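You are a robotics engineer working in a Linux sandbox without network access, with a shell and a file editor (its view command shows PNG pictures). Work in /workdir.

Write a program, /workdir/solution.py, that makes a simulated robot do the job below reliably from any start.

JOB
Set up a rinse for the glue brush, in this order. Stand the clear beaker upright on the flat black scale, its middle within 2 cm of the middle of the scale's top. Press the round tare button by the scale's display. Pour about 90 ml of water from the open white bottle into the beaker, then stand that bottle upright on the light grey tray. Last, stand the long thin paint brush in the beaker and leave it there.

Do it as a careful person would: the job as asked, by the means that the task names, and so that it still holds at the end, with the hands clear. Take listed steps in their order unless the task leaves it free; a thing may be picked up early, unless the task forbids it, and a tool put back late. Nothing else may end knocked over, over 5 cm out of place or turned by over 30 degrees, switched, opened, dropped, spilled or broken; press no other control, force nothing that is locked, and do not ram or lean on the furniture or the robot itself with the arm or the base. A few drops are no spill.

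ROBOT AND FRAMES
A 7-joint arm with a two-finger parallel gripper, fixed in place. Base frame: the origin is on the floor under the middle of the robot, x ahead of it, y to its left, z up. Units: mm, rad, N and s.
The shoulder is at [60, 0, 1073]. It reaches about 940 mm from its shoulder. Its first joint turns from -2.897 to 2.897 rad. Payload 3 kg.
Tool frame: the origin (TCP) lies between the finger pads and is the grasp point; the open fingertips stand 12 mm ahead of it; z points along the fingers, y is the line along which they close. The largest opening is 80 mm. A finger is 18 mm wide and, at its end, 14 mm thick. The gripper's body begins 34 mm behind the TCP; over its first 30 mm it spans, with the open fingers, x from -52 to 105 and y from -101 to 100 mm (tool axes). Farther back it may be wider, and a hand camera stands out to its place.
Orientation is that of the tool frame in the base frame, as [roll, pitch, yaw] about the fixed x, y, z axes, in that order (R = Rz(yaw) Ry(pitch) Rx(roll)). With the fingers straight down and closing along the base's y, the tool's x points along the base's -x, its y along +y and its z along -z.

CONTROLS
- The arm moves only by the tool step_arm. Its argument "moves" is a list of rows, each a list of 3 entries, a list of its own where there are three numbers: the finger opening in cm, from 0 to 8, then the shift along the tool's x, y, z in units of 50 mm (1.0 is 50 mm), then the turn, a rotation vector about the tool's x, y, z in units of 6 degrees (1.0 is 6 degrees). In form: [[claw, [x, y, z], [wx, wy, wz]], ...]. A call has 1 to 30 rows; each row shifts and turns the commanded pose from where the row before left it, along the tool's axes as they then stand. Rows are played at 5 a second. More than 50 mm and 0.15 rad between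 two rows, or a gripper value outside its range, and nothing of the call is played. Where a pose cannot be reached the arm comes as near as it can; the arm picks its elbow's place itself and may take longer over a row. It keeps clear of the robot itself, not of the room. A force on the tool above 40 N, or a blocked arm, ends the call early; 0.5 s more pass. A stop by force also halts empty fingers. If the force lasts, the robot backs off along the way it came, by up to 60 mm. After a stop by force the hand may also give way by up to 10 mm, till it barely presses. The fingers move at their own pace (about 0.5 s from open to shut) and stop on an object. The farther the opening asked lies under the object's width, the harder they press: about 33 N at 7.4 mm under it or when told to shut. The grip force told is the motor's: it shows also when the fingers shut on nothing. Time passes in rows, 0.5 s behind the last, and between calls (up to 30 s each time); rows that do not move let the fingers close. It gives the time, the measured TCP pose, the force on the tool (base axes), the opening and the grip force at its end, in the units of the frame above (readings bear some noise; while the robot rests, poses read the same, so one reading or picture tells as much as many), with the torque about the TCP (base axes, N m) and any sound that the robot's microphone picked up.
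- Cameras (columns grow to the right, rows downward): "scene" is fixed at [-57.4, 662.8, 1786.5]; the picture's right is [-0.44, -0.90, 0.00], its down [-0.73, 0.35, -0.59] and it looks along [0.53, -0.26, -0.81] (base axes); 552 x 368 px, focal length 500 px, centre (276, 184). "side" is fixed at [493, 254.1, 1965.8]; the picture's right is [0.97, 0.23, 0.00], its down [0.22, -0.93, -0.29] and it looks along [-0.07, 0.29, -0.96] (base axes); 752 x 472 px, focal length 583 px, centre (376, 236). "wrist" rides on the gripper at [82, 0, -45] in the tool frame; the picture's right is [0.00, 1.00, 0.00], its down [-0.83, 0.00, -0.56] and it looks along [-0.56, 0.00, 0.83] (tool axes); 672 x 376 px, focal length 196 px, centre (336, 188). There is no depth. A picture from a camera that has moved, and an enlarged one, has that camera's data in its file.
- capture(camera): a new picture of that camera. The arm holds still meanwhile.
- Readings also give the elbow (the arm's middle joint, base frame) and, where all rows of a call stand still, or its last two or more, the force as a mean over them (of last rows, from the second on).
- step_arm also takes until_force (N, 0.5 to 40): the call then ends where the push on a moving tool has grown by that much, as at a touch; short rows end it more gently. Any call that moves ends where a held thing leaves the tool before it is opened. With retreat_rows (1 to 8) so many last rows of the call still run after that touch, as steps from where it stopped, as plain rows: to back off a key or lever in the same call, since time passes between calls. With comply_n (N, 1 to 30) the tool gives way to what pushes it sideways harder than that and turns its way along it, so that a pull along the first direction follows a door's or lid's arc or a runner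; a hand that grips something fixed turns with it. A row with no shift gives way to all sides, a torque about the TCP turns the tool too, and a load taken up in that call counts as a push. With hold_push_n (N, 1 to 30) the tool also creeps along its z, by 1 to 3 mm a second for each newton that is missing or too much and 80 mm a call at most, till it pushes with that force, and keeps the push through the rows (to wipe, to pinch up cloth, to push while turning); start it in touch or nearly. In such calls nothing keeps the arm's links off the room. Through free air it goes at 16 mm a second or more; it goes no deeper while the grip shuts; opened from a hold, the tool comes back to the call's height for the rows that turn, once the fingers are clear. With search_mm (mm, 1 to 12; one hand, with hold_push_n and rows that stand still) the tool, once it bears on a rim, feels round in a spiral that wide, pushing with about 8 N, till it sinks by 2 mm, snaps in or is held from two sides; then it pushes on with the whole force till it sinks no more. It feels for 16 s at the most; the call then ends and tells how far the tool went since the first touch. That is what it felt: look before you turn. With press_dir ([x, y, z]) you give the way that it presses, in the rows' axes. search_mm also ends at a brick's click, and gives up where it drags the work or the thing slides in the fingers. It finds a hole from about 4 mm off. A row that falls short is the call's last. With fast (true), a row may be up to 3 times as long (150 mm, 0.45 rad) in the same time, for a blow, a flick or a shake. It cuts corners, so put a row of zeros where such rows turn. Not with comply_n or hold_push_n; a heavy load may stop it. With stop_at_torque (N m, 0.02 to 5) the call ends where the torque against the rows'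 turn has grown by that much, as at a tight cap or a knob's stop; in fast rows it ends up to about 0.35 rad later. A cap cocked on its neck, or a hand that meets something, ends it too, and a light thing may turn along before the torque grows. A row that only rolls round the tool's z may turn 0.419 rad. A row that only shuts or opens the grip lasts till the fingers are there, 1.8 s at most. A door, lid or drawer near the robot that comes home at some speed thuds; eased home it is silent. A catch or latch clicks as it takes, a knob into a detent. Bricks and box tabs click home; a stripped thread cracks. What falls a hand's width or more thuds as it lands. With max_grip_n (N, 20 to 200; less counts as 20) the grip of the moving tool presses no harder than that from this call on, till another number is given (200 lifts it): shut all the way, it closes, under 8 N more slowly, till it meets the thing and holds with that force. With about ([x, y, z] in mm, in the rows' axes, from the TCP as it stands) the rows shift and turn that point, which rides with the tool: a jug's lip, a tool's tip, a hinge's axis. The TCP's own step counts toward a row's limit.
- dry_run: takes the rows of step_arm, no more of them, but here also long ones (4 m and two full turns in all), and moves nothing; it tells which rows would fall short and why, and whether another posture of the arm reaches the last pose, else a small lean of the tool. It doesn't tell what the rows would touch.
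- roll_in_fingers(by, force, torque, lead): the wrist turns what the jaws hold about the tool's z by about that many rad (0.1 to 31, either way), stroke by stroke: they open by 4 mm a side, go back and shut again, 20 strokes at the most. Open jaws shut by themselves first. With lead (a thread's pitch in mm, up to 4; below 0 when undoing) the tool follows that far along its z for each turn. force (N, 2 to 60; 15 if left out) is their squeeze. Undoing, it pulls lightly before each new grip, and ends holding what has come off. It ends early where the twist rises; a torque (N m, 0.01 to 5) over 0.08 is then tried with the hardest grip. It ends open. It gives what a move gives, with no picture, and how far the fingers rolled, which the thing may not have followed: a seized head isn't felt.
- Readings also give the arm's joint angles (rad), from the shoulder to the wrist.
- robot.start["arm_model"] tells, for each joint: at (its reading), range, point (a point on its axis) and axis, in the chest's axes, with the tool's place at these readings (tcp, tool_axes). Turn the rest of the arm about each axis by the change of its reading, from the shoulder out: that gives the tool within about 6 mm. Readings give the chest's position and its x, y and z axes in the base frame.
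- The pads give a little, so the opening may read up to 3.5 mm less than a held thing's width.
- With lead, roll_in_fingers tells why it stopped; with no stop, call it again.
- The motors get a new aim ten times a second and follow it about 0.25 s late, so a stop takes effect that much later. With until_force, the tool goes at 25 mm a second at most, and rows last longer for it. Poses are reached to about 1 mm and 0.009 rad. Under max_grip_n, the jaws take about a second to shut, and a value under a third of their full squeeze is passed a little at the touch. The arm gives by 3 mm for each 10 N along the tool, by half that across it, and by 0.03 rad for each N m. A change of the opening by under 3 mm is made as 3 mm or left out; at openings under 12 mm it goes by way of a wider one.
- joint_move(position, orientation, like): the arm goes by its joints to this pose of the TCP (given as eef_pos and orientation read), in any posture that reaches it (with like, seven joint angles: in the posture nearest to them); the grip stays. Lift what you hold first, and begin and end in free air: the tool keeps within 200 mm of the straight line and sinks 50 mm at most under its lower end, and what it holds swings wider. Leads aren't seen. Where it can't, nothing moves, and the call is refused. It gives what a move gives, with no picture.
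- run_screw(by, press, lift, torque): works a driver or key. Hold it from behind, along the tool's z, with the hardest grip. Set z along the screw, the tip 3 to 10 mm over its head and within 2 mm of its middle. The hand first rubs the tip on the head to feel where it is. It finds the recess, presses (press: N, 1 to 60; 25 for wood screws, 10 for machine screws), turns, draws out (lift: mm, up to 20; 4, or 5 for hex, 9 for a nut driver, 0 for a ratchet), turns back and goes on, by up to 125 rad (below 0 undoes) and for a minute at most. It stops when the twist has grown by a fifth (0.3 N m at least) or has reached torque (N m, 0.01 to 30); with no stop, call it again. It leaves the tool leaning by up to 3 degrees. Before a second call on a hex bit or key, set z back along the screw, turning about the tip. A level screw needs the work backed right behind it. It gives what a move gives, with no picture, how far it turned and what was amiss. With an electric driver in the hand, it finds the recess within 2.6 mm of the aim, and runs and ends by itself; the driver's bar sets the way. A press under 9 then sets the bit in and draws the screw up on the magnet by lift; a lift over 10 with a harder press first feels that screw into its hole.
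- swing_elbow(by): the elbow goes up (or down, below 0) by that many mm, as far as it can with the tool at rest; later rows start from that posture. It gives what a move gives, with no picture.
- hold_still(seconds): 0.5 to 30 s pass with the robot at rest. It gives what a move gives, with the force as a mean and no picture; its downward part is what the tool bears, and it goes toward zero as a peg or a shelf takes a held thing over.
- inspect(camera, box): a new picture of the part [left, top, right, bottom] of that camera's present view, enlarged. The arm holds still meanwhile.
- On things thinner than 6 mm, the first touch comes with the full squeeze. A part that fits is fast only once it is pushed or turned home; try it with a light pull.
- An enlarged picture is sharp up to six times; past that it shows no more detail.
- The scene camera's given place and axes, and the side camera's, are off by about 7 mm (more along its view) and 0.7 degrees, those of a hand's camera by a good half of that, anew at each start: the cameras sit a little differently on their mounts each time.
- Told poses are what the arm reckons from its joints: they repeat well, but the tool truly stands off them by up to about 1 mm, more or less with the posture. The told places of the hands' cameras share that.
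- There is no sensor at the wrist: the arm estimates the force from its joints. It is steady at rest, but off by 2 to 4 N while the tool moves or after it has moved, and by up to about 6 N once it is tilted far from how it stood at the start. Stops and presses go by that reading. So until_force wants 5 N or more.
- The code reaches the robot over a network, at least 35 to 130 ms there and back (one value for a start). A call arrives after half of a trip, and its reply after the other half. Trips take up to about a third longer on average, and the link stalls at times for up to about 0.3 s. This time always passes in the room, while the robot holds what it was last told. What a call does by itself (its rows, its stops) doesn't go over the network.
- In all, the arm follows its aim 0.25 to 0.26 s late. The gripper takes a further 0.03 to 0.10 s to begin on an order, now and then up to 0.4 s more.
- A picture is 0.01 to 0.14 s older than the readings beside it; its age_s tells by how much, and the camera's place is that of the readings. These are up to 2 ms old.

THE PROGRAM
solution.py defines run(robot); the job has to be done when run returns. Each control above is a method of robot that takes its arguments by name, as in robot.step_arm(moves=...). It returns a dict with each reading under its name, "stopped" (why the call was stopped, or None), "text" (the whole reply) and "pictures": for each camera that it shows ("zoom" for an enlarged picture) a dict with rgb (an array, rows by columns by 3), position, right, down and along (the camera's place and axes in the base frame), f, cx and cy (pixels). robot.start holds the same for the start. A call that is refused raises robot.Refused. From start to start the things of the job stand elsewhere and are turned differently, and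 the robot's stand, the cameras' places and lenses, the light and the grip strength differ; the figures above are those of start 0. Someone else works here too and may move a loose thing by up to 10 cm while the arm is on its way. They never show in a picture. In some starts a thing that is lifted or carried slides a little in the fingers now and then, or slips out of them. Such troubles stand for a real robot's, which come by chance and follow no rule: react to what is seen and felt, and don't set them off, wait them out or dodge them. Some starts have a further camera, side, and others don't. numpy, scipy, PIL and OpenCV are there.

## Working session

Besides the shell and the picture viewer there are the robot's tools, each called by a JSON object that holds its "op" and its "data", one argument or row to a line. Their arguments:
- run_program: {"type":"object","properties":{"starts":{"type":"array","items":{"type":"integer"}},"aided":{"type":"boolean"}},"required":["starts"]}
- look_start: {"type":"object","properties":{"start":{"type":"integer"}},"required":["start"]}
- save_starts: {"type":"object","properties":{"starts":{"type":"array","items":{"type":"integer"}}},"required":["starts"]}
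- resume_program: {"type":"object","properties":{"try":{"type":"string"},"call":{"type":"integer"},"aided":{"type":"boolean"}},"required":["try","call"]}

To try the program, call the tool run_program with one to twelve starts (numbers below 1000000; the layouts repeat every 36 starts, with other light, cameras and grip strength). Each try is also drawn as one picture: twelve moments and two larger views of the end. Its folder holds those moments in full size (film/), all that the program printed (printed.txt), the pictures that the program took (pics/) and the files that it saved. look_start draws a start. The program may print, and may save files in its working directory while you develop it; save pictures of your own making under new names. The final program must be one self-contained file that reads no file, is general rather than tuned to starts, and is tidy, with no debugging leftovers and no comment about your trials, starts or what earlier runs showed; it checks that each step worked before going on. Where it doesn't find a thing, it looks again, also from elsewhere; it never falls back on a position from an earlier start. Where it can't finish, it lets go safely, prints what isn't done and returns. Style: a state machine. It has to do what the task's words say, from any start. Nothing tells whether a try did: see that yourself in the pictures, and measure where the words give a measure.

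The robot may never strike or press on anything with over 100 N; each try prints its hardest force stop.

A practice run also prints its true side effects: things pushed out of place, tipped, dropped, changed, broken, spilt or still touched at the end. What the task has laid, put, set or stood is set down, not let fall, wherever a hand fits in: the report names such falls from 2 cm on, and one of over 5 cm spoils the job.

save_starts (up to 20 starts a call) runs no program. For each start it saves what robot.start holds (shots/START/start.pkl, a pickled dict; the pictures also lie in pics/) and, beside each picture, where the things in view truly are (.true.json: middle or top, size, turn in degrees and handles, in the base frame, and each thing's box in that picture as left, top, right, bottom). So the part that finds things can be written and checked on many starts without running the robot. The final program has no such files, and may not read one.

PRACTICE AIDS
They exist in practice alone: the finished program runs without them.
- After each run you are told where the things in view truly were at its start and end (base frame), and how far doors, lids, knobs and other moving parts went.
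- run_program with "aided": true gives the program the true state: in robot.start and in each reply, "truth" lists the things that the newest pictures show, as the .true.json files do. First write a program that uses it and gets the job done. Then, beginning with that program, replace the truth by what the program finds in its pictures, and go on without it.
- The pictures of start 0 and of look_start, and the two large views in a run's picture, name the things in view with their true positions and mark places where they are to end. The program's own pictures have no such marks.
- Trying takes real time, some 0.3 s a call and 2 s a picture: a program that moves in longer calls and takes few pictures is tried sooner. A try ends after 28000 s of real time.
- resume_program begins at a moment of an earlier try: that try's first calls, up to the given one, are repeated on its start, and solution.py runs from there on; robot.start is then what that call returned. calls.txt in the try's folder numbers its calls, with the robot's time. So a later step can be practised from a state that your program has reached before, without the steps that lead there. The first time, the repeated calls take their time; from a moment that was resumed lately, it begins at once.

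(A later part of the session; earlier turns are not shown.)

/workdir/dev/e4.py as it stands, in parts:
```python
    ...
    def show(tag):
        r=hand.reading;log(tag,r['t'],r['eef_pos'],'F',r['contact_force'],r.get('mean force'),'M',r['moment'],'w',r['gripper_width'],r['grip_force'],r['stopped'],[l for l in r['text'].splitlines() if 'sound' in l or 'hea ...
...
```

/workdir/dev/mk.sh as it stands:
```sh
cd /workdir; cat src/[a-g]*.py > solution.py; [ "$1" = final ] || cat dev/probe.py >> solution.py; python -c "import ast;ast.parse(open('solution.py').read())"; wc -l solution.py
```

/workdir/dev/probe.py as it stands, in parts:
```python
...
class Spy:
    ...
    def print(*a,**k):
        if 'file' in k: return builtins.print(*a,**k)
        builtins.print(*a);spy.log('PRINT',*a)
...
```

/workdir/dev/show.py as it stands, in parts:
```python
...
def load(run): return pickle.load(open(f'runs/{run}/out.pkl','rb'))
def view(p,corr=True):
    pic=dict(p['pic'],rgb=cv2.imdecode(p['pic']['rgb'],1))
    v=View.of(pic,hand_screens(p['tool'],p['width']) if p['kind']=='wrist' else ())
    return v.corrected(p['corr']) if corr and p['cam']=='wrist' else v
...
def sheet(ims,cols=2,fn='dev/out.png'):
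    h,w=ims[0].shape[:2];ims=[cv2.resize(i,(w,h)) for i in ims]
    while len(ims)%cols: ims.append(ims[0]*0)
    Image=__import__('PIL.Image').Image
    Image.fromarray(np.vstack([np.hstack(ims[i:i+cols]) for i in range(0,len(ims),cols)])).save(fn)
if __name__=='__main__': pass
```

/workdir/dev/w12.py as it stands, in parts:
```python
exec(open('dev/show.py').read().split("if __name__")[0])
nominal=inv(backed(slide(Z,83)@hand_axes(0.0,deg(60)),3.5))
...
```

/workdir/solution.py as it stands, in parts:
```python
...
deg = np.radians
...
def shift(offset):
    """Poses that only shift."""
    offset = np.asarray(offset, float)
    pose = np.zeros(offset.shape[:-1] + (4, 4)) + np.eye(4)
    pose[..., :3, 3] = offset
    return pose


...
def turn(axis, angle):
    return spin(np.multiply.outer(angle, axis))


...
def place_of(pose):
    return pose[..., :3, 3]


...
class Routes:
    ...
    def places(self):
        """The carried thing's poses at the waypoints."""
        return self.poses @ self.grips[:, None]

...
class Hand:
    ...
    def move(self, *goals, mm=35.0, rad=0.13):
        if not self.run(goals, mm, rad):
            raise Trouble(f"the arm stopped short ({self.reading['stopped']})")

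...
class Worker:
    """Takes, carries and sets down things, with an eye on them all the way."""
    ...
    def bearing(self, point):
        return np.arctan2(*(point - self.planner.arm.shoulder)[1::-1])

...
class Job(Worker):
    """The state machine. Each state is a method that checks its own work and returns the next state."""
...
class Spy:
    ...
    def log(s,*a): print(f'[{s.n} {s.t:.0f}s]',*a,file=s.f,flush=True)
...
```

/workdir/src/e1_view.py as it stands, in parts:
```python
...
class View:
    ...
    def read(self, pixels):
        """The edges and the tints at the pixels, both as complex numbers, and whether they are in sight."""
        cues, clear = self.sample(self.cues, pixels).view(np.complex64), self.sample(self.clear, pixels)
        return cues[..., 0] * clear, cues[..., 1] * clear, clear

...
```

```bash
cd /workdir && for s in 552472 24 25 15; do echo "== $s"; grep -v "  watch\|  grams\|  find\|  locate" runs/029_start$s/log.txt | cut -c1-190; done
```

```text
== 552472
[0 0s] STATE survey cpu 0
[18 27s]   errs beaker [-0.3 -0.4] scale [-0.6  0.1] 0.3 bottle [-0.1  0.1] tray [ 0.2 -0.4] -0.3 brush [-0.1 -0.4] -0.4 corr [-0.   2.8  0.3]
[18 27s] STATE take_beaker cpu 25
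[27 59s] PRINT take_beaker: the beaker isn't where it was
[27 59s] STATE recover cpu 29
[37 71s]   errs beaker [-0.3 -0.4] scale [-0.6  0.1] 0.3 bottle [-0.1  0.1] tray [ 0.2 -0.4] -0.3 brush [-0.1 -0.4] -0.4 corr [-0.   2.8  0.3]
[37 71s] STATE take_beaker cpu 29
[47 86s] STATE place_beaker cpu 33
[62 100s] STOP step_arm stopped in row 17: the force on the tool changed by as much as was asked; the commanded pose now lies on the r [671.8, 371.1, 972.8] [-1.2, 0.7, 0.4] 56.7
[65 103s] STATE tare cpu 34
[76 120s] STOP step_arm stopped in row 12: the force on the tool changed by as much as was asked; the commanded pose now lies on the r [720.0, 282.0, 931.2] [-0.8, 0.1, 2.3] 0.0
[76 120s] heard: click
[80 121s] STATE take_bottle cpu 35
[91 140s] STATE pour cpu 39
[199 206s] TRUE SLIDE bottle [0.8 0.1 2.2] total [0.8 0.1 2.2] tilt 48 z 1011.0 w 58.5
[203 210s] PRINT poured 90.7 g
[203 210s] STATE place_bottle cpu 46
[205 212s]   FOLLOWED bottle [5.7 0.1 0.5] [-0.  -2.4 -0. ] err [-0.1 -0.1  0.1] tilt 2.2/2
[242 245s] STOP step_arm stopped in row 27: the force on the tool changed by as much as was asked; the commanded pose now lies on the r [170.2, 611.1, 993.3] [-1.4, 0.3, 3.1] 57.7
[255 261s] STATE take_brush cpu 51
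[265 275s] STATE place_brush cpu 54
[307 308s] STATE check cpu 57
[326 333s] PRINT all done
[326 333s]   errs beaker [-0.6  0.1] scale [-0.6  0.1] -0.7 bottle [ 0.2 -0.4] tray [ 0.2 -0.4] 0.7 brush [-2.2 -0.3] 1.0 corr [-0.   2.8  0.3]
[326 333s] END cpu 60
== 24
[0 0s] STATE survey cpu 0
[18 26s]   errs beaker [ 0.5 -0.4] scale [ 1.  -0.1] 0.3 bottle [-0.  -0.6] tray [0.7 0.1] -1.0 brush [-0.5  1.4] 0.0 corr [0.7 1.6 2.2]
[18 26s] STATE take_beaker cpu 24
[28 58s] STATE place_beaker cpu 27
[41 70s] STOP step_arm stopped in row 18: the force on the tool changed by as much as was asked; the commanded pose now lies on the r [616.4, 366.3, 973.2] [-0.6, -0.5, -0.2] 56.9
[44 73s] STATE tare cpu 29
[55 89s] STOP step_arm stopped in row 12: the force on the tool changed by as much as was asked; the commanded pose now lies on the r [567.6, 275.7, 931.9] [0.0, 0.0, 2.6] 0.0
[55 89s] heard: click
[57 90s] STATE take_bottle cpu 30
[68 107s] STATE pour cpu 34
[159 162s] PRINT poured 92.4 g
[159 162s] STATE place_bottle cpu 39
[178 181s] STOP step_arm stopped in row 24: the force on the tool changed by as much as was asked; the commanded pose now lies on the r [225.2, 625.4, 992.0] [1.1, -0.8, -0.2] 59.3
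[191 195s] STATE take_brush cpu 42
[201 213s] STATE place_brush cpu 46
[263 260s] STATE check cpu 51
[282 285s] PRINT all done
[282 285s]   errs beaker [-0.  -0.1] scale [ 1.  -0.1] 0.3 bottle [0.7 0.1] tray [0.7 0.1] -1.0 brush [-0.1 -1.4] -2.3 corr [0.7 1.6 2.2]
[282 285s] END cpu 53
== 25
[0 0s] STATE survey cpu 0
[18 27s]   errs beaker [-1.  -1.2] scale [-1.  -1.2] -0.6 bottle [-0.3 -0.7] tray [-1.5 -0.2] 0.6 brush [0.2 1.6] -1.1 corr [-0.6  3.6  2.7]
[18 27s] STATE take_beaker cpu 24
[28 61s] STATE place_beaker cpu 29
[45 77s] STOP step_arm stopped in row 17: the force on the tool changed by as much as was asked; the commanded pose now lies on the r [704.2, -225.9, 974.0] [0.8, -1.5, 1.8] 56.9
[48 80s] STATE tare cpu 31
[59 96s] STOP step_arm stopped in row 12: the force on the tool changed by as much as was asked; the commanded pose now lies on the r [671.1, -321.8, 931.0] [0.5, -0.4, 3.1] 0.0
[59 96s] heard: click
[61 98s] STATE take_bottle cpu 32
[72 116s] STATE pour cpu 36
[196 196s] PRINT poured 90.1 g
[196 196s] STATE place_bottle cpu 43
[223 220s] STOP step_arm stopped in row 24: the force on the tool changed by as much as was asked; the commanded pose now lies on the r [469.2, 362.2, 992.6] [0.1, -4.4, 2.2] 59.4
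[236 234s] STATE take_brush cpu 46
[242 248s] TRUTH MOVED brush [370.0, 200.0, 905.0] -90.0 -> [370.0, 105.0, 905.0] -90.0 tilt 0
[243 248s] PRINT take_brush: the brush isn't where it was
[243 248s] STATE recover cpu 50
[253 259s]   errs beaker [-1.   0.8] scale [-1.  -1.2] -0.6 bottle [-0.5 -1.2] tray [-1.5 -0.2] 0.6 brush [-1.5 -1.4] -0.3 corr [-0.6  3.6  2.7]
[253 259s] STATE take_brush cpu 51
[263 278s] STATE place_brush cpu 55
[278 288s] TRUE SLIDE brush [-0.1  0.1  3.2] total [-0.1  0.1  3.2] tilt 8 z 1023.0 w 6.1
[309 313s] STATE check cpu 58
[328 336s] PRINT all done
[328 336s]   errs beaker [-1.   0.8] scale [-1.  -1.2] -0.6 bottle [-0.5 -1.2] tray [-1.5 -0.2] 0.6 brush [1.9 4.3] 2.3 corr [-0.6  3.6  2.7]
[328 336s] END cpu 61
== 15
[0 0s] STATE survey cpu 0
[18 29s]   errs beaker [0.5 0.4] scale [ 2.5 -0.6] -0.0 bottle [0.  0.9] tray [ 1.5 -1.1] -0.4 brush [ 3.  -1.1] 0.9 corr [-2.4 -1.7  5.5]
[18 29s] STATE take_beaker cpu 24
[28 63s] STATE place_beaker cpu 28
[41 76s] STOP step_arm stopped in row 16: the force on the tool changed by as much as was asked; the commanded pose now lies on the r [629.2, 327.0, 976.6] [-1.8, -0.3, 0.2] 58.1
[44 80s] STATE tare cpu 29
[55 97s] STOP step_arm stopped in row 12: the force on the tool changed by as much as was asked; the commanded pose now lies on the r [652.5, 227.8, 931.0] [-3.6, -0.3, 0.5] 0.0
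[55 97s] heard: click
[57 98s] STATE take_bottle cpu 31
[68 117s] STATE pour cpu 34
[69 119s] STOP step_arm stopped in row 3: the held thing left the tool; the commanded pose is now the measured one [482.6, 155.7, 1025.8] [-3.8, 1.1, 2.3] 45.1
[69 119s] PRINT pour: the arm stopped short (stopped in row 3: the held thing left the tool; the commanded pose is now the measured one)
[69 119s] STATE recover cpu 34
[71 122s] STOP step_arm stopped in row 2: the force on the tool changed by as much as was asked; the commanded pose now lies on the ro [482.9, 156.1, 1027.2] [-2.5, 0.9, 5.0] 43.5
[83 139s]   errs beaker [-1.5  0.4] scale [ 2.5 -0.6] -0.0 bottle [ 0.7 -0.7] tray [ 1.5 -1.1] -0.4 brush [ 3.  -1.1] 0.9 corr [-2.4 -1.7  5.5]
[83 139s] STATE take_bottle cpu 35
[93 155s] STATE pour cpu 39
[188 220s] PRINT poured 91.9 g
[188 220s] STATE place_bottle cpu 45
[225 253s] STOP step_arm stopped in row 27: the force on the tool changed by as much as was asked; the commanded pose now lies on the r [276.6, 425.2, 992.2] [-1.1, -0.2, -1.4] 59.2
[238 270s] STATE take_brush cpu 51
[248 291s] STATE place_brush cpu 55
[300 334s] STATE check cpu 59
[319 359s] PRINT all done
[319 359s]   errs beaker [-1.5  0.4] scale [ 2.5 -0.6] -0.0 bottle [ 0.5 -0.1] tray [ 1.5 -1.1] -0.4 brush [0.1 0.7] 1.8 corr [-2.4 -1.7  5.5]
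[319 359s] END cpu 62
```

```bash
cd /workdir && sh dev/mk.sh && cat >> solution.py <<'E'
def SABOTAGE(job,spy):
    done=set()
    W=Job.weigh
    def weigh(self,h):
        g=W(self,h)
        if g>40 and 'a' not in done:
            done.add('a');spy.log('SABOTAGE swivel');self.hold.planned=self.hold.planned@turn(Y,deg(7))
        return g
    Job.weigh=weigh
    S=Worker.set_down
    def set_down(self,spots,look):
        if self.hold.name=='bottle' and self.poured and 'b' not in done:
            done.add('b');spy.log('SABOTAGE rim')
            F=self.hand.feel;t=self.places['tray'];off=shift(t[:3,:3]@[12,30 if job.bearing(place_of(t))>0.9 else 20,0])
            def feel(goal,force,mm=1.5):
                self.hand.move(off@self.hand.aim);self.hand.feel=F
                return F(off@goal,force,mm)
            self.hand.feel=feel
        return S(self,spots,look)
    Worker.set_down=set_down
E
```

```text
1805 solution.py
```

{"op": "run_program", "data": {
  "starts": [552472,25,10],
  "aided": true
}}

```text
start 552472: the program ran to its end; ended at 447 s after 437 calls; force stops 0; side effects: none; picture: runs/030_start552472/film.png
truly, at the start (base frame, mm): beaker middle [441.0, 468.0, 938.0], turned 1.0 degrees; bench scale middle [672.0, 371.0, 909.0], turned -4.0 degrees; bench scale tare button middle [721.0, 281.0, 919.0], slid to -0.0 (shut 0.0, open 2.0); rinse water bottle middle [350.0, 343.0, 974.0], turned 13.0 degrees; parts tray middle [166.0, 612.0, 905.0], turned -61.0 degrees; small paint brush middle [268.0, 484.0, 905.0], turned -165.0 degrees; red emergency stop button middle [320.0, 667.0, 965.0], slid to 0.0 (shut 0.0, open 6.0)
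truly, at the end (base frame, mm): beaker middle [672.0, 371.0, 956.0], turned 21.0 degrees; bench scale middle [672.0, 371.0, 909.0], turned -3.0 degrees; bench scale tare button middle [721.0, 281.0, 919.0], slid to -0.0 (shut 0.0, open 2.0); rinse water bottle middle [144.0, 613.0, 983.0], turned -96.0 degrees; parts tray middle [166.0, 612.0, 905.0], turned -62.0 degrees; small paint brush middle [659.0, 404.0, 1018.0], turned -69.0 degrees; lid middle [552.0, 127.0, 908.0], turned -45.0 degrees; purple start button middle [622.0, 608.0, 1015.0], slid to -0.0 (shut 0.0, open 3.0); cure time dial middle [559.0, 672.0, 1019.0], turned to 0.0 degrees (shut 0.0, open 110.0); curing drawer middle [584.0, 633.0, 927.0], slid to 0.0 (shut 0.0, open 115.0)
truly, parts that move: bench scale tare button slides from 0 (shut) to 2 (open) mm: -0 at the start, -0 to 1.4 on the way, -0 at the end; red emergency stop button slides from 0 (shut) to 6 (open) mm: 0 at the start, 0 to 0 on the way, 0 at the end; purple start button slides from 0 (shut) to 3 (open) mm: -0 at the start, -0 to -0 on the way, -0 at the end; cure time dial turns from 0 (shut) to 110 (open) degrees: 0 at the start, 0 to 0 on the way, 0 at the end; curing drawer slides from 0 (shut) to 115 (open) mm: 0 at the start, 0 to 0 on the way, 0 at the end; main switch turns from 0 (shut) to 90 (open) degrees: 90 at the start, 90 to 90 on the way, 90 at the end; blue reset button slides from 0 (shut) to 3 (open) mm: -0 at the start, -0 to -0 on the way, -0 at the end; conveyor switch turns from 0 (shut) to 70 (open) degrees: 0 at the start, 0 to 0 on the way, 0 at the end
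take_beaker: the beaker isn't where it was
pour: the bottle has swivelled in the fingers
poured 90.2 g
all done

start 25: the program ran to its end; ended at 428 s after 414 calls; force stops 0; side effects: none; picture: runs/030_start25/film.png
truly, at the start (base frame, mm): beaker middle [426.0, -160.0, 938.0], turned 159.0 degrees; bench scale middle [705.0, -224.0, 909.0], turned -51.0 degrees; bench scale tare button middle [672.0, -321.0, 919.0], slid to -0.0 (shut 0.0, open 2.0); rinse water bottle middle [469.0, 153.0, 974.0], turned 89.0 degrees; parts tray middle [475.0, 362.0, 905.0], turned 14.0 degrees; small paint brush middle [370.0, 200.0, 905.0], turned -90.0 degrees; lid middle [430.0, -300.0, 908.0], turned -90.0 degrees
truly, at the end (base frame, mm): beaker middle [705.0, -225.0, 956.0], turned 129.0 degrees; bench scale middle [705.0, -224.0, 909.0], turned -51.0 degrees; bench scale tare button middle [672.0, -321.0, 919.0], slid to -0.0 (shut 0.0, open 2.0); rinse water bottle middle [473.0, 369.0, 981.0], turned -154.0 degrees; parts tray middle [475.0, 362.0, 905.0], turned 14.0 degrees; small paint brush middle [713.0, -190.0, 1018.0], turned -103.0 degrees; purple start button middle [820.0, -10.0, 1015.0], slid to -0.0 (shut 0.0, open 3.0); lid middle [430.0, -300.0, 908.0], turned -90.0 degrees; cure time dial middle [820.0, 80.0, 1019.0], turned to 0.0 degrees (shut 0.0, open 110.0); curing drawer middle [810.0, 35.0, 927.0], slid to 0.0 (shut 0.0, open 115.0)
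truly, parts that move: bench scale tare button slides from 0 (shut) to 2 (open) mm: -0 at the start, -0 to 1.5 on the way, -0 at the end; purple start button slides from 0 (shut) to 3 (open) mm: -0 at the start, -0 to -0 on the way, -0 at the end; cure time dial turns from 0 (shut) to 110 (open) degrees: 0 at the start, 0 to 0 on the way, 0 at the end; curing drawer slides from 0 (shut) to 115 (open) mm: 0 at the start, 0 to 0 on the way, 0 at the end; red emergency stop button slides from 0 (shut) to 6 (open) mm: 0 at the start, 0 to 0 on the way, 0 at the end; main switch turns from 0 (shut) to 90 (open) degrees: 90 at the start, 90 to 90 on the way, 90 at the end; conveyor switch turns from 0 (shut) to 70 (open) degrees: 0 at the start, 0 to 0 on the way, 0 at the end; blue reset button slides from 0 (shut) to 3 (open) mm: -0 at the start, -0 to -0 on the way, -0 at the end
pour: the bottle has swivelled in the fingers
poured 90.2 g
take_brush: the brush isn't where it was
all done

start 10: the program ran to its end; ended at 691 s after 631 calls; force stops 0; side effects: none; picture: runs/030_start10/film.png
truly, at the start (base frame, mm): beaker middle [541.0, 408.0, 938.0], turned 100.0 degrees; bench scale middle [692.0, 245.0, 909.0], turned 1.0 degrees; bench scale tare button middle [749.0, 160.0, 919.0], slid to -0.0 (shut 0.0, open 2.0); rinse water bottle middle [407.0, 298.0, 974.0], turned 179.0 degrees; parts tray middle [305.0, 409.0, 905.0], turned 30.0 degrees; small paint brush middle [117.0, 565.0, 905.0], turned -41.0 degrees; lid middle [587.0, 92.0, 908.0], turned -45.0 degrees
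truly, at the end (base frame, mm): beaker middle [696.0, 238.0, 956.0], turned 61.0 degrees; bench scale middle [692.0, 245.0, 909.0], turned 1.0 degrees; bench scale tare button middle [749.0, 160.0, 919.0], slid to -0.0 (shut 0.0, open 2.0); rinse water bottle middle [284.0, 421.0, 981.0], turned -73.0 degrees; parts tray middle [287.0, 413.0, 905.0], turned 30.0 degrees; small paint brush middle [674.0, 266.0, 1018.0], turned -51.0 degrees; lid middle [587.0, 92.0, 908.0], turned -45.0 degrees; purple start button middle [658.0, 573.0, 1015.0], slid to -0.0 (shut 0.0, open 3.0)
truly, parts that move: bench scale tare button slides from 0 (shut) to 2 (open) mm: -0 at the start, -0 to 1.5 on the way, -0 at the end; purple start button slides from 0 (shut) to 3 (open) mm: -0 at the start, -0 to -0 on the way, -0 at the end; cure time dial turns from 0 (shut) to 110 (open) degrees: 0 at the start, 0 to 0 on the way, 0 at the end; curing drawer slides from 0 (shut) to 115 (open) mm: 0 at the start, 0 to 0 on the way, 0 at the end; red emergency stop button slides from 0 (shut) to 6 (open) mm: 0 at the start, 0 to 0 on the way, 0 at the end; main switch turns from 0 (shut) to 90 (open) degrees: 90 at the start, 90 to 90 on the way, 90 at the end; conveyor switch turns from 0 (shut) to 70 (open) degrees: 0 at the start, 0 to 0 on the way, 0 at the end; blue reset button slides from 0 (shut) to 3 (open) mm: -0 at the start, -0 to -0 on the way, -0 at the end
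pour: the bottle has swivelled in the fingers
pour: the scale isn't where it was
pour: the scale isn't where it was
poured 89.4 g
place_bottle: the bottle isn't where it was
take_bottle: the bottle isn't where it was
take_bottle: the bottle isn't where it was
take_bottle: the bottle isn't where it was
take_bottle: the bottle isn't where it was
all done
```

```bash
cd /workdir && for s in 552472 25 10; do echo "== $s"; sed -n '/SABOTAGE swivel/,$p' runs/030_start$s/log.txt | grep -v "  watch\|  grams\|  find" | cut -c1-170; done;  sed -n '/SABOTAGE swivel/,/poured/p' runs/030_start10/log.txt | grep "grams\|PRINT" | cut -c1-60 | tr '\n' ';'; python - <<'E'
import pickle
for s in (552472,25,10): print(s,pickle.load(open(f'/workdir/runs/030_start{s}/calls.pkl','rb'))[-1]['T']['bottle'])
E
```

```text
== 552472
[177 205s] SABOTAGE swivel
[181 212s] PRINT pour: the bottle has swivelled in the fingers
[181 212s] STATE recover cpu 60
[190 224s] STOP step_arm stopped in row 27: the force on the tool changed by as much as was asked; the commanded pose now lies on the r [659.8, 190.7, 985.1] [-3.5, 1.4, 
[202 240s]   locate  scale 0.71 True
[202 240s]   locate  bottle 0.56 True
[202 240s]   locate  beaker 0.51 True
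[202 240s]   errs beaker [-0.3  0.1] scale [-0.3  0.1] -0.7 bottle [-0.8  0.9] tray [-0.5  0.1] -0.1 brush [-0.5 -0.4] -0.4 corr [0.1 2.9 0.1]
[202 240s] STATE take_bottle cpu 63
[212 257s] STATE pour cpu 67
[313 318s] PRINT poured 90.2 g
[313 318s] STATE place_bottle cpu 76
[313 318s] SABOTAGE rim
[353 353s] STOP step_arm stopped in row 24: the force on the tool changed by as much as was asked; the commanded pose now lies on the r [136.3, 607.6, 995.9] [-0.7, -1.1,
[355 356s] TRUTH MOVED bottle [138.0, 610.0, 984.0] -96.0 -> [144.0, 613.0, 983.0] -96.0 tilt 8
[366 369s]   locate  tray 0.29/0.33 True
[366 369s]   locate  bottle 0.30/0.31 True
[366 369s]   locate  brush 0.33 True
[366 369s] STATE take_brush cpu 84
[376 387s] STATE place_brush cpu 89
[418 421s] STATE check cpu 93
[428 434s]   locate  tray 0.29/0.34 True
[428 434s]   locate  bottle 0.30/0.30 True
[437 447s]   locate  scale 0.67 True
[437 447s]   locate  beaker 0.43 True
[437 447s]   locate  brush 0.18/0.22 True
[437 447s] PRINT all done
[437 447s]   errs beaker [-0.3  0.1] scale [-0.3  0.1] -0.7 bottle [7.2 3.6] tray [-0.5  0.1] 0.9 brush [-0.7  1.5] -1.9 corr [0.1 2.9 0.1]
[437 447s] END cpu 98
== 25
[154 170s] SABOTAGE swivel
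[158 178s] PRINT pour: the bottle has swivelled in the fingers
[158 178s] STATE recover cpu 46
[167 189s] STOP step_arm stopped in row 26: the force on the tool changed by as much as was asked; the commanded pose now lies on the r [632.4, -29.3, 986.4] [-0.5, -4.3,
[180 206s]   locate  scale 0.65 True
[180 206s]   locate  bottle 0.58 True
[180 206s]   locate  beaker 0.37 True
[180 206s]   errs beaker [-0.8 -0.2] scale [-0.8 -1.2] -0.6 bottle [-0.2 -1.1] tray [-1.3 -0.5] 0.6 brush [0.2 0.5] -1.0 corr [-0.6  3.8  2.8]
[180 206s] STATE take_bottle cpu 47
[190 223s] STATE pour cpu 52
[276 279s] PRINT poured 90.2 g
[276 279s] STATE place_bottle cpu 58
[276 279s] SABOTAGE rim
[308 307s] STOP step_arm stopped in row 21: the force on the tool changed by as much as was asked; the commanded pose now lies on the r [481.9, 380.8, 995.3] [1.0, -1.2, 
[310 310s] TRUTH MOVED bottle [481.0, 381.0, 984.0] -157.0 -> [473.0, 369.0, 981.0] -154.0 tilt 12
[321 324s]   locate  tray 0.35 True
[321 324s]   locate  bottle 0.30/0.26 True
[321 324s]   locate  brush 0.31 True
[321 324s] STATE take_brush cpu 63
[327 337s] TRUTH MOVED brush [370.0, 200.0, 905.0] -90.0 -> [396.0, 154.0, 905.0] -87.0 tilt 0
[328 337s] PRINT take_brush: the brush isn't where it was
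[328 337s] STATE recover cpu 67
[338 349s]   locate  tray 0.35 True
[338 349s]   locate  bottle 0.28/0.31 True
[338 349s]   locate  brush -0.02/0.32 True
[338 349s]   errs beaker [-0.8 -0.2] scale [-0.8 -1.2] -0.6 bottle [ -6. -14.] tray [-1.3 -0.5] 0.6 brush [-1.8 -0.2] 0.0 corr [-0.6  3.8  2.8]
[338 349s] STATE take_brush cpu 69
[348 368s] STATE place_brush cpu 73
[394 405s] STATE check cpu 77
[404 417s]   locate  tray 0.35 True
[404 417s]   locate  bottle 0.33 True
[413 428s]   locate  scale 0.71 True
[413 428s]   locate  beaker 0.47 True
[413 428s]   locate  brush 0.19/0.21 True
[413 428s] PRINT all done
[413 428s]   errs beaker [-0.8 -0.2] scale [-0.8 -1.2] -0.6 bottle [ -6. -14.] tray [-1.3 -0.5] 0.6 brush [1.1 3.1] 3.2 corr [-0.6  3.8  2.8]
[413 428s] END cpu 80
== 10
[142 160s] SABOTAGE swivel
[146 167s] PRINT pour: the bottle has swivelled in the fingers
[146 167s] STATE recover cpu 41
[157 180s] STOP step_arm stopped in row 26: the force on the tool changed by as much as was asked; the commanded pose now lies on the r [541.4, 194.3, 985.5] [1.1, -1.0, 
[169 196s]   locate  scale 0.65 True
[169 196s]   locate  bottle 0.55 True
[169 196s]   locate  beaker 0.34 True
[169 196s]   errs beaker [0.7 0. ] scale [-0.3 -1. ] 0.1 bottle [-0.2  1.3] tray [-1.1  0. ] -0.3 brush [-2.6  1.5] -0.3 corr [ 1.5 -1.8 -4.9]
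[169 196s] STATE take_bottle cpu 43
[179 213s] STATE pour cpu 47
[275 273s] PRINT pour: the scale isn't where it was
[275 273s] STATE recover cpu 54
[277 274s]   FOLLOWED bottle [-5.9  0.4  1.8] [ 0.   1.1 -0. ] err [ 0.6 -2.4  2.1] tilt 1.3/0
[290 288s] STOP step_arm stopped in row 25: the force on the tool changed by as much as was asked; the commanded pose now lies on the r [466.4, 199.0, 985.4] [0.3, -1.2, 
[302 304s]   locate  scale 0.67 True
[302 304s]   locate  beaker 0.40 True
[311 316s]   locate  bottle 0.57 True
[311 316s]   errs beaker [0.7 0. ] scale [-0.3 -1. ] 0.1 bottle [-0.4  0.2] tray [-1.1  0. ] -0.3 brush [-2.6  1.5] -0.3 corr [ 1.5 -1.8 -4.9]
[311 316s] STATE take_bottle cpu 56
[321 334s] STATE pour cpu 61
[355 359s] PRINT pour: the scale isn't where it was
[355 359s] STATE recover cpu 65
[366 373s] STOP step_arm stopped in row 26: the force on the tool changed by as much as was asked; the commanded pose now lies on the r [530.1, 149.0, 985.2] [-0.1, -1.5,
[378 389s]   locate  scale 0.67 True
[378 389s]   locate  bottle 0.55 True
[378 389s]   locate  beaker 0.40 True
[387 401s]   locate  scale 0.64 True
[387 401s]   locate  bottle 0.57 True
[387 401s]   locate  beaker 0.40 True
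[387 401s]   errs beaker [0.7 0. ] scale [-0.3 -1. ] 0.1 bottle [-1.1  1.4] tray [-1.1  0. ] -0.3 brush [-2.6  1.5] -0.3 corr [ 1.5 -1.8 -4.9]
[387 401s] STATE take_bottle cpu 68
[397 419s] STATE pour cpu 74
[413 432s]   FOLLOWED bottle [4.3 0.5 2.3] [ 0. -3.  0.] err [-1.5  2.4  0.3] tilt 47.2/50
[421 440s] PRINT poured 89.4 g
[421 440s] STATE place_bottle cpu 77
[421 440s] SABOTAGE rim
[423 442s]   FOLLOWED bottle [-8.5 -1.1 -0.4] [-0.4  3.5  0. ] err [ 1.1 -1.5  2.1] tilt 3.6/3
[453 468s] STOP step_arm stopped in row 23: the force on the tool changed by as much as was asked; the commanded pose now lies on the r [300.2, 440.9, 996.1] [-0.7, -1.5,
[455 471s] TRUTH MOVED bottle [300.0, 435.0, 984.0] -103.0 -> [301.0, 416.0, 981.0] -85.0 tilt 17
[456 471s] PRINT place_bottle: the bottle isn't where it was
[456 471s] STATE recover cpu 82
[466 485s]   locate  tray 0.26/0.29 True
[466 485s]   locate  bottle 0.11/0.23 True
[466 485s]   errs beaker [0.7 0. ] scale [-0.3 -1. ] 0.1 bottle [ -5.3 -21.7] tray [-1.1  0. ] -0.3 brush [-2.6  1.5] -0.3 corr [ 1.5 -1.8 -4.9]
[466 485s] STATE take_bottle cpu 83
[474 502s] TRUTH MOVED bottle [301.0, 416.0, 981.0] -85.0 -> [285.0, 407.0, 980.0] -80.0 tilt 26
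[475 502s] PRINT take_bottle: the bottle isn't where it was
[475 502s] STATE recover cpu 87
[476 504s] TRUTH MOVED bottle [285.0, 407.0, 980.0] -80.0 -> [300.0, 416.0, 981.0] -83.0 tilt 16
[485 515s]   locate  tray 0.26/0.32 True
[485 515s]   locate  bottle 0.29/0.31 True
[485 515s]   errs beaker [0.7 0. ] scale [-0.3 -1. ] 0.1 bottle [ -4.3 -21.7] tray [-1.1  0. ] -0.3 brush [-2.6  1.5] -0.3 corr [ 1.5 -1.8 -4.9]
[485 515s] STATE take_bottle cpu 89
[493 531s] TRUTH MOVED bottle [300.0, 416.0, 981.0] -83.0 -> [285.0, 407.0, 980.0] -80.0 tilt 26
[494 531s] PRINT take_bottle: the bottle isn't where it was
[494 531s] STATE recover cpu 93
[495 533s] TRUTH MOVED bottle [285.0, 407.0, 980.0] -80.0 -> [300.0, 416.0, 981.0] -83.0 tilt 16
[504 545s]   locate  tray 0.26/0.32 True
[504 545s]   locate  bottle 0.29/0.31 True
[504 545s]   errs beaker [0.7 0. ] scale [-0.3 -1. ] 0.1 bottle [ -4.3 -21.7] tray [-1.1  0. ] -0.3 brush [-2.6  1.5] -0.3 corr [ 1.5 -1.8 -4.9]
[504 545s] STATE take_bottle cpu 94
[512 559s] TRUTH MOVED bottle [300.0, 416.0, 981.0] -83.0 -> [287.0, 406.0, 980.0] -79.0 tilt 25
[513 559s] PRINT take_bottle: the bottle isn't where it was
[513 559s] STATE recover cpu 97
[514 561s] TRUTH MOVED bottle [287.0, 406.0, 980.0] -79.0 -> [300.0, 416.0, 981.0] -82.0 tilt 15
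[523 573s]   locate  tray 0.26/0.31 True
[523 573s]   locate  bottle 0.29/0.31 True
[523 573s]   errs beaker [0.7 0. ] scale [-0.3 -1. ] 0.1 bottle [ -4.3 -21.7] tray [-1.1  0. ] -0.3 brush [-2.6  1.5] -0.3 corr [ 1.5 -1.8 -4.9]
[523 573s] STATE take_bottle cpu 99
[531 587s] TRUTH MOVED bottle [300.0, 416.0, 981.0] -82.0 -> [285.0, 406.0, 980.0] -77.0 tilt 25
[533 588s] TRUTH MOVED tray [305.0, 409.0, 905.0] 30.0 -> [302.0, 407.0, 905.0] 31.0 tilt 0
[534 591s] TRUTH MOVED bottle [285.0, 404.0, 980.0] -78.0 -> [281.0, 420.0, 981.0] -73.0 tilt 15
[534 591s] TRUTH MOVED tray [302.0, 407.0, 905.0] 31.0 -> [287.0, 413.0, 905.0] 30.0 tilt 0
[534 591s] PRINT take_bottle: the bottle isn't where it was
[534 591s] STATE recover cpu 102
[535 593s] TRUTH MOVED bottle [281.0, 420.0, 981.0] -73.0 -> [284.0, 421.0, 981.0] -73.0 tilt 13
[544 604s]   locate  tray 0.01/0.33 True
[544 604s]   locate  bottle 0.09/0.28 True
[544 604s]   errs beaker [0.7 0. ] scale [-0.3 -1. ] 0.1 bottle [ -7.8 -13. ] tray [-2.1 -0.2] 0.3 brush [-2.6  1.5] -0.3 corr [ 1.5 -1.8 -4.9]
[544 604s] STATE take_brush cpu 103
[554 622s] STATE place_brush cpu 107
[601 656s] TRUE SLIDE brush [ 1.7 -0.3  1.5] total [ 1.7 -0.3  1.5] tilt 68 z 1132.0 w 6.2
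[610 664s] TRUTH MOVED beaker [692.0, 244.0, 956.0] 61.0 -> [696.0, 238.0, 956.0] 61.0 tilt 0
[612 667s] STATE check cpu 111
[622 679s]   locate  tray 0.28/0.32 True
[622 679s]   locate  bottle 0.29/0.27 True
[631 691s]   locate  scale 0.67 True
[631 691s]   locate  beaker 0.35 True
[631 691s]   locate  brush 0.20/0.21 True
[631 691s] PRINT all done
[631 691s]   errs beaker [-2.1 -1. ] scale [-0.3 -1. ] 0.1 bottle [ -7.8 -13. ] tray [-2.1 -0.2] 0.3 brush [-1.2  0.8] 1.9 corr [ 1.5 -1.8 -4.9]
[631 691s] END cpu 115
[146 167s] PRINT pour: the bottle has swivelled in the finge;[199 230s]   grams 64.5 scene 84.0;[203 232s]   grams 64.5 scene 84.8;[207 234s]   grams 64.5 scene 85.6;[211 237s]   grams 64.5 scene 86.4;[215 239s]   grams 64.5 scene 87.2;[219 241s]   grams 64.5 scene 88.0;[223 243s]   grams 64.5 scene 88.8;[227 245s]   grams 64.5 scene 89.6;[231 248s]   grams 64.5 scene 90.4;[235 250s]   grams 64.8 scene 91.2;[239 252s]   grams 68.8 scene 92.0;[243 254s]   grams 73.8 scene 92.6;[247 256s]   grams 77.2 scene 93.1;[251 258s]   grams 81.5 scene 93.5;[255 260s]   grams 85.0 scene 93.8;[258 262s]   grams 87.0 scene 94.1;[261 263s]   grams 88.1 scene 94.4;[266 267s]   grams None scene 50.0;[270 269s]   grams None scene 25.0;[274 272s]   grams None scene 0.0;[275 273s] PRINT pour: the scale isn't where it was;[346 354s]   grams None scene 50.0;[350 356s]   grams None scene 25.0;[354 358s]   grams None scene 0.0;[355 359s] PRINT pour: the scale isn't where it was;[420 437s]   grams 89.4 wrist 50.0;[421 440s] PRINT poured 89.4 g;552472 {'name': 'rinse water bottle', 'centre': [144.0, 613.0, 983.0], 'size': [60.0, 60.0, 148.0], 'yaw': -96.0, 'tilt': 8, 'foot_top_z': [904.0, 1062.0]}
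25 {'name': 'rinse water bottle', 'centre': [473.0, 369.0, 981.0], 'size': [60.0, 60.0, 148.0], 'yaw': -154.0, 'tilt': 12, 'foot_top_z': [900.0, 1062.0]}
10 {'name': 'rinse water bottle', 'centre': [284.0, 421.0, 981.0], 'size': [60.0, 60.0, 148.0], 'yaw': -73.0, 'tilt': 13, 'foot_top_z': [899.0, 1062.0]}
```

```bash
cd /workdir && python - <<'E'
exec(open('dev/show.py').read().split("if __name__")[0])
P=load('030_start10')
print([(p['n'],p['cam'],p['kind']) for p in P if 262<=p['n']<=276 or 85<p['n']<100 or 410<p['n']<422])
ims=[]
for p in P:
    if p['n'] in (261,265,266,273,274,420) or (p['kind']=='wrist' and p['n'] in (88,89,90,91,192,193,408,409,410,411)):
        v=view(p);im=cv2.resize(v.rgb,(672,376));cv2.putText(im,f"{p['n']} {p['cam']} {p['kind']}",(5,20),0,.6,(255,255,0),2);ims.append(im)
sheet(ims[:12],3)
E
cat src/c_plan.py | sed -n 60,204p
```

```text
[(86, 'wrist', 'wrist'), (88, 'wrist', 'wrist'), (90, 'wrist', 'wrist'), (93, 'wrist', 'wrist'), (94, 'scene', 'zoom'), (97, 'wrist', 'wrist'), (98, 'scene', 'zoom'), (264, 'scene', 'zoom'), (265, 'side', 'zoom'), (266, 'wrist', 'zoom'), (268, 'scene', 'zoom'), (269, 'side', 'zoom'), (270, 'wrist', 'zoom'), (272, 'scene', 'zoom'), (273, 'side', 'zoom'), (274, 'wrist', 'zoom'), (411, 'wrist', 'wrist'), (413, 'wrist', 'wrist'), (415, 'wrist', 'wrist'), (418, 'scene', 'zoom'), (419, 'side', 'zoom'), (420, 'wrist', 'zoom')]

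    def room(self, joints):
        """How far the tightest joint is from the end of its range."""
        return np.minimum(joints - self.low, self.high - joints).min(-1)

    def balls(self, joints):
        """The tool's poses, and balls that stand for the forearm, the wrist and the hand."""
        tool, points, axes = self.forward(joints)
        elbow, wrist, across, out = points[:, 3], points[:, 5], axes[:, 5], tool[:, :3, 2]
        head = place_of(tool) - 207 * out
        centres = [elbow, wrist - 240 * axes[:, 4], wrist - 140 * axes[:, 4] + 70 * across,
                   wrist + 60 * across, wrist, (wrist + head) / 2, head + 10 * out, head - 38 * out]
        radii = np.broadcast_to([[70], [65], [45], [62], [58], [50], [50], [50]], (len(joints), 8, 1))
        links = np.concatenate([np.stack(centres, 1), radii], 2)
        return tool, np.concatenate([links, moved_balls(tool, HAND_BALLS)], 1)


@dataclass
class Leg:
    """What the hand does on one leg of a route."""
    opening: float
    target: str = ""        # the thing that is handled: no obstacle at all
    carried: bool = False
    touches: tuple = ()     # what the fingers and the carried thing may touch

    def touching(self, *names):
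        return replace(self, touches=names)


class Planner:
    """Knows the arm and the places of all things, and tells how near the one comes to the others."""

    def __init__(self, arm, places):
        self.arm, self.places = arm, places

    def gap(self, tools, body, leg, grips=None):
        """The least clearance of the body's balls, the fingers and what they carry; flat things need less of it."""
        tip = moved_balls(tools, finger_balls(leg.opening))
        if leg.carried:
            tip = np.concatenate([tip, moved_balls(tools @ grips, BALLS[leg.target])], 1)
        others = {name: pose for name, pose in self.places.items() if name != leg.target}
        near = {name: gap_to_solids(tip, {name: pose}) for name, pose in others.items()}
        near["top"] = lowest(tip) - BENCH_Z
        gaps = [gap_to_solids(body, others), lowest(body) - BENCH_Z]
        for name in near.keys() - set(leg.touches):
            gaps.append(near[name] + 25 * (near[name] > 7) * (name in ("top", *FLAT)))
        outer = np.concatenate([body[:, -len(HAND_BALLS):], tip], 1)
        gaps.append((length(outer[..., :2] - self.arm.shoulder[:2]) - outer[..., 3]).min(1) - COLUMN_RADIUS)
        return np.min(gaps, 0)

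    def from_here(self, joints, pose, grip):
        """The one route that is where the arm is."""
        return Routes(self, joints[None], joints[None], pose[None, None], grip[None], np.full(1, FAR), np.zeros(1))

    def from_anywhere(self, goals, joints):
        """Routes that begin at the goals in any posture, with the number of each one's goal."""
        postures, which = self.arm.postures(goals, joints)
        if not len(which):
            raise Trouble("the place is out of reach")
        way = postures - joints
        gap = np.min([self.gap(*self.arm.balls(joints + share * way), Leg(OPEN))
                      for share in np.linspace(0.2, 1, 5)], 0)
        effort = 0.3 * abs(way).max(1) + 0.08 * abs(way).sum(1)
        return Routes(self, postures, postures, goals[which, None], goals[which], gap - 15, effort), which


@dataclass
class Routes:
    """A batch of motions through their waypoints, played on the model, with what each one costs."""
    planner: Planner
    first: np.ndarray       # the joints at the first waypoint
    joints: np.ndarray      # and at the last
    poses: np.ndarray
    grips: np.ndarray       # the carried thing's pose in the tool's frame
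    gap: np.ndarray         # the least clearance on the way
    effort: np.ndarray

    def __len__(self):
        return len(self.joints)

    def __getitem__(self, which):
        return Routes(self.planner, self.first[which], self.joints[which], self.poses[which],
                      self.grips[which], self.gap[which], self.effort[which])

    @property
    def last(self):
        return self.poses[:, -1]

    @property
    def places(self):
        """The carried thing's poses at the waypoints."""
        return self.poses @ self.grips[:, None]

    @property
    def cost(self):
        tightness = 40 / np.maximum(self.gap, 1) + 0.02 * np.maximum(40 - self.gap, 0)
        return np.where(self.gap > 1, self.effort + tightness, np.inf)

    def best(self, count=1):
        order = np.argsort(self.cost)[:count]
        order = order[np.isfinite(self.cost[order])]
        if not len(order):
            raise Trouble("no clear way was found")
        return self[order]

    def fork(self, *ranges):
        """A copy of each route for each combination of the values, and the values of each copy."""
        which, *values = grid(np.arange(len(self)), *ranges)
        return self[which], *values

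    def charged(self, effort):
        return replace(self, effort=self.effort + effort)

    def to(self, goals, leg):
        """The routes, led on straight to the goals."""
        arm = self.planner.arm
        joints, gap, effort = self.joints.copy(), self.gap.copy(), self.effort.copy()
        steps = between(self.last, goals, 30, 0.2)
        for poses in steps:
            live = np.isfinite(effort) & (gap > 1)
            if not live.any():
                break
            reached, miss = arm.approach(joints[live], poses[live], 3)
            stride, room = abs(reached - joints[live]).max(1), arm.room(reached)
            strain = 8 * np.maximum(0.35 - room, 0) ** 2 + 2 * np.maximum(0.8 - reached[:, 3], 0)
            fails = (miss > 0.01) | (stride > 0.45) | (room < 0.05)
            effort[live] += np.where(fails, np.inf, 0.25 * stride + strain / len(steps))
            gap[live] = np.minimum(gap[live], self.planner.gap(*arm.balls(reached), leg, self.grips[live]))
            joints[live] = reached
        poses = np.concatenate([self.poses, steps[-1][:, None]], 1)
        return replace(self, joints=joints, poses=poses, gap=gap, effort=effort)

    def carry(self, places, leg):
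        """The routes, led on so that the carried thing goes through these poses."""
        routes = self
        for place in places:
            routes = routes.to(place @ inv(self.grips), leg)
        return routes

    def lift(self, heights, leg):
        """The routes, led straight up till all of the carried thing is at these heights or higher."""
        foot = lowest(moved_balls(self.places[:, -1], BALLS[leg.target]))
        return self.to(raised(self.last, np.maximum(heights - foot, 0)), leg.touching("top", *SOLIDS))
```

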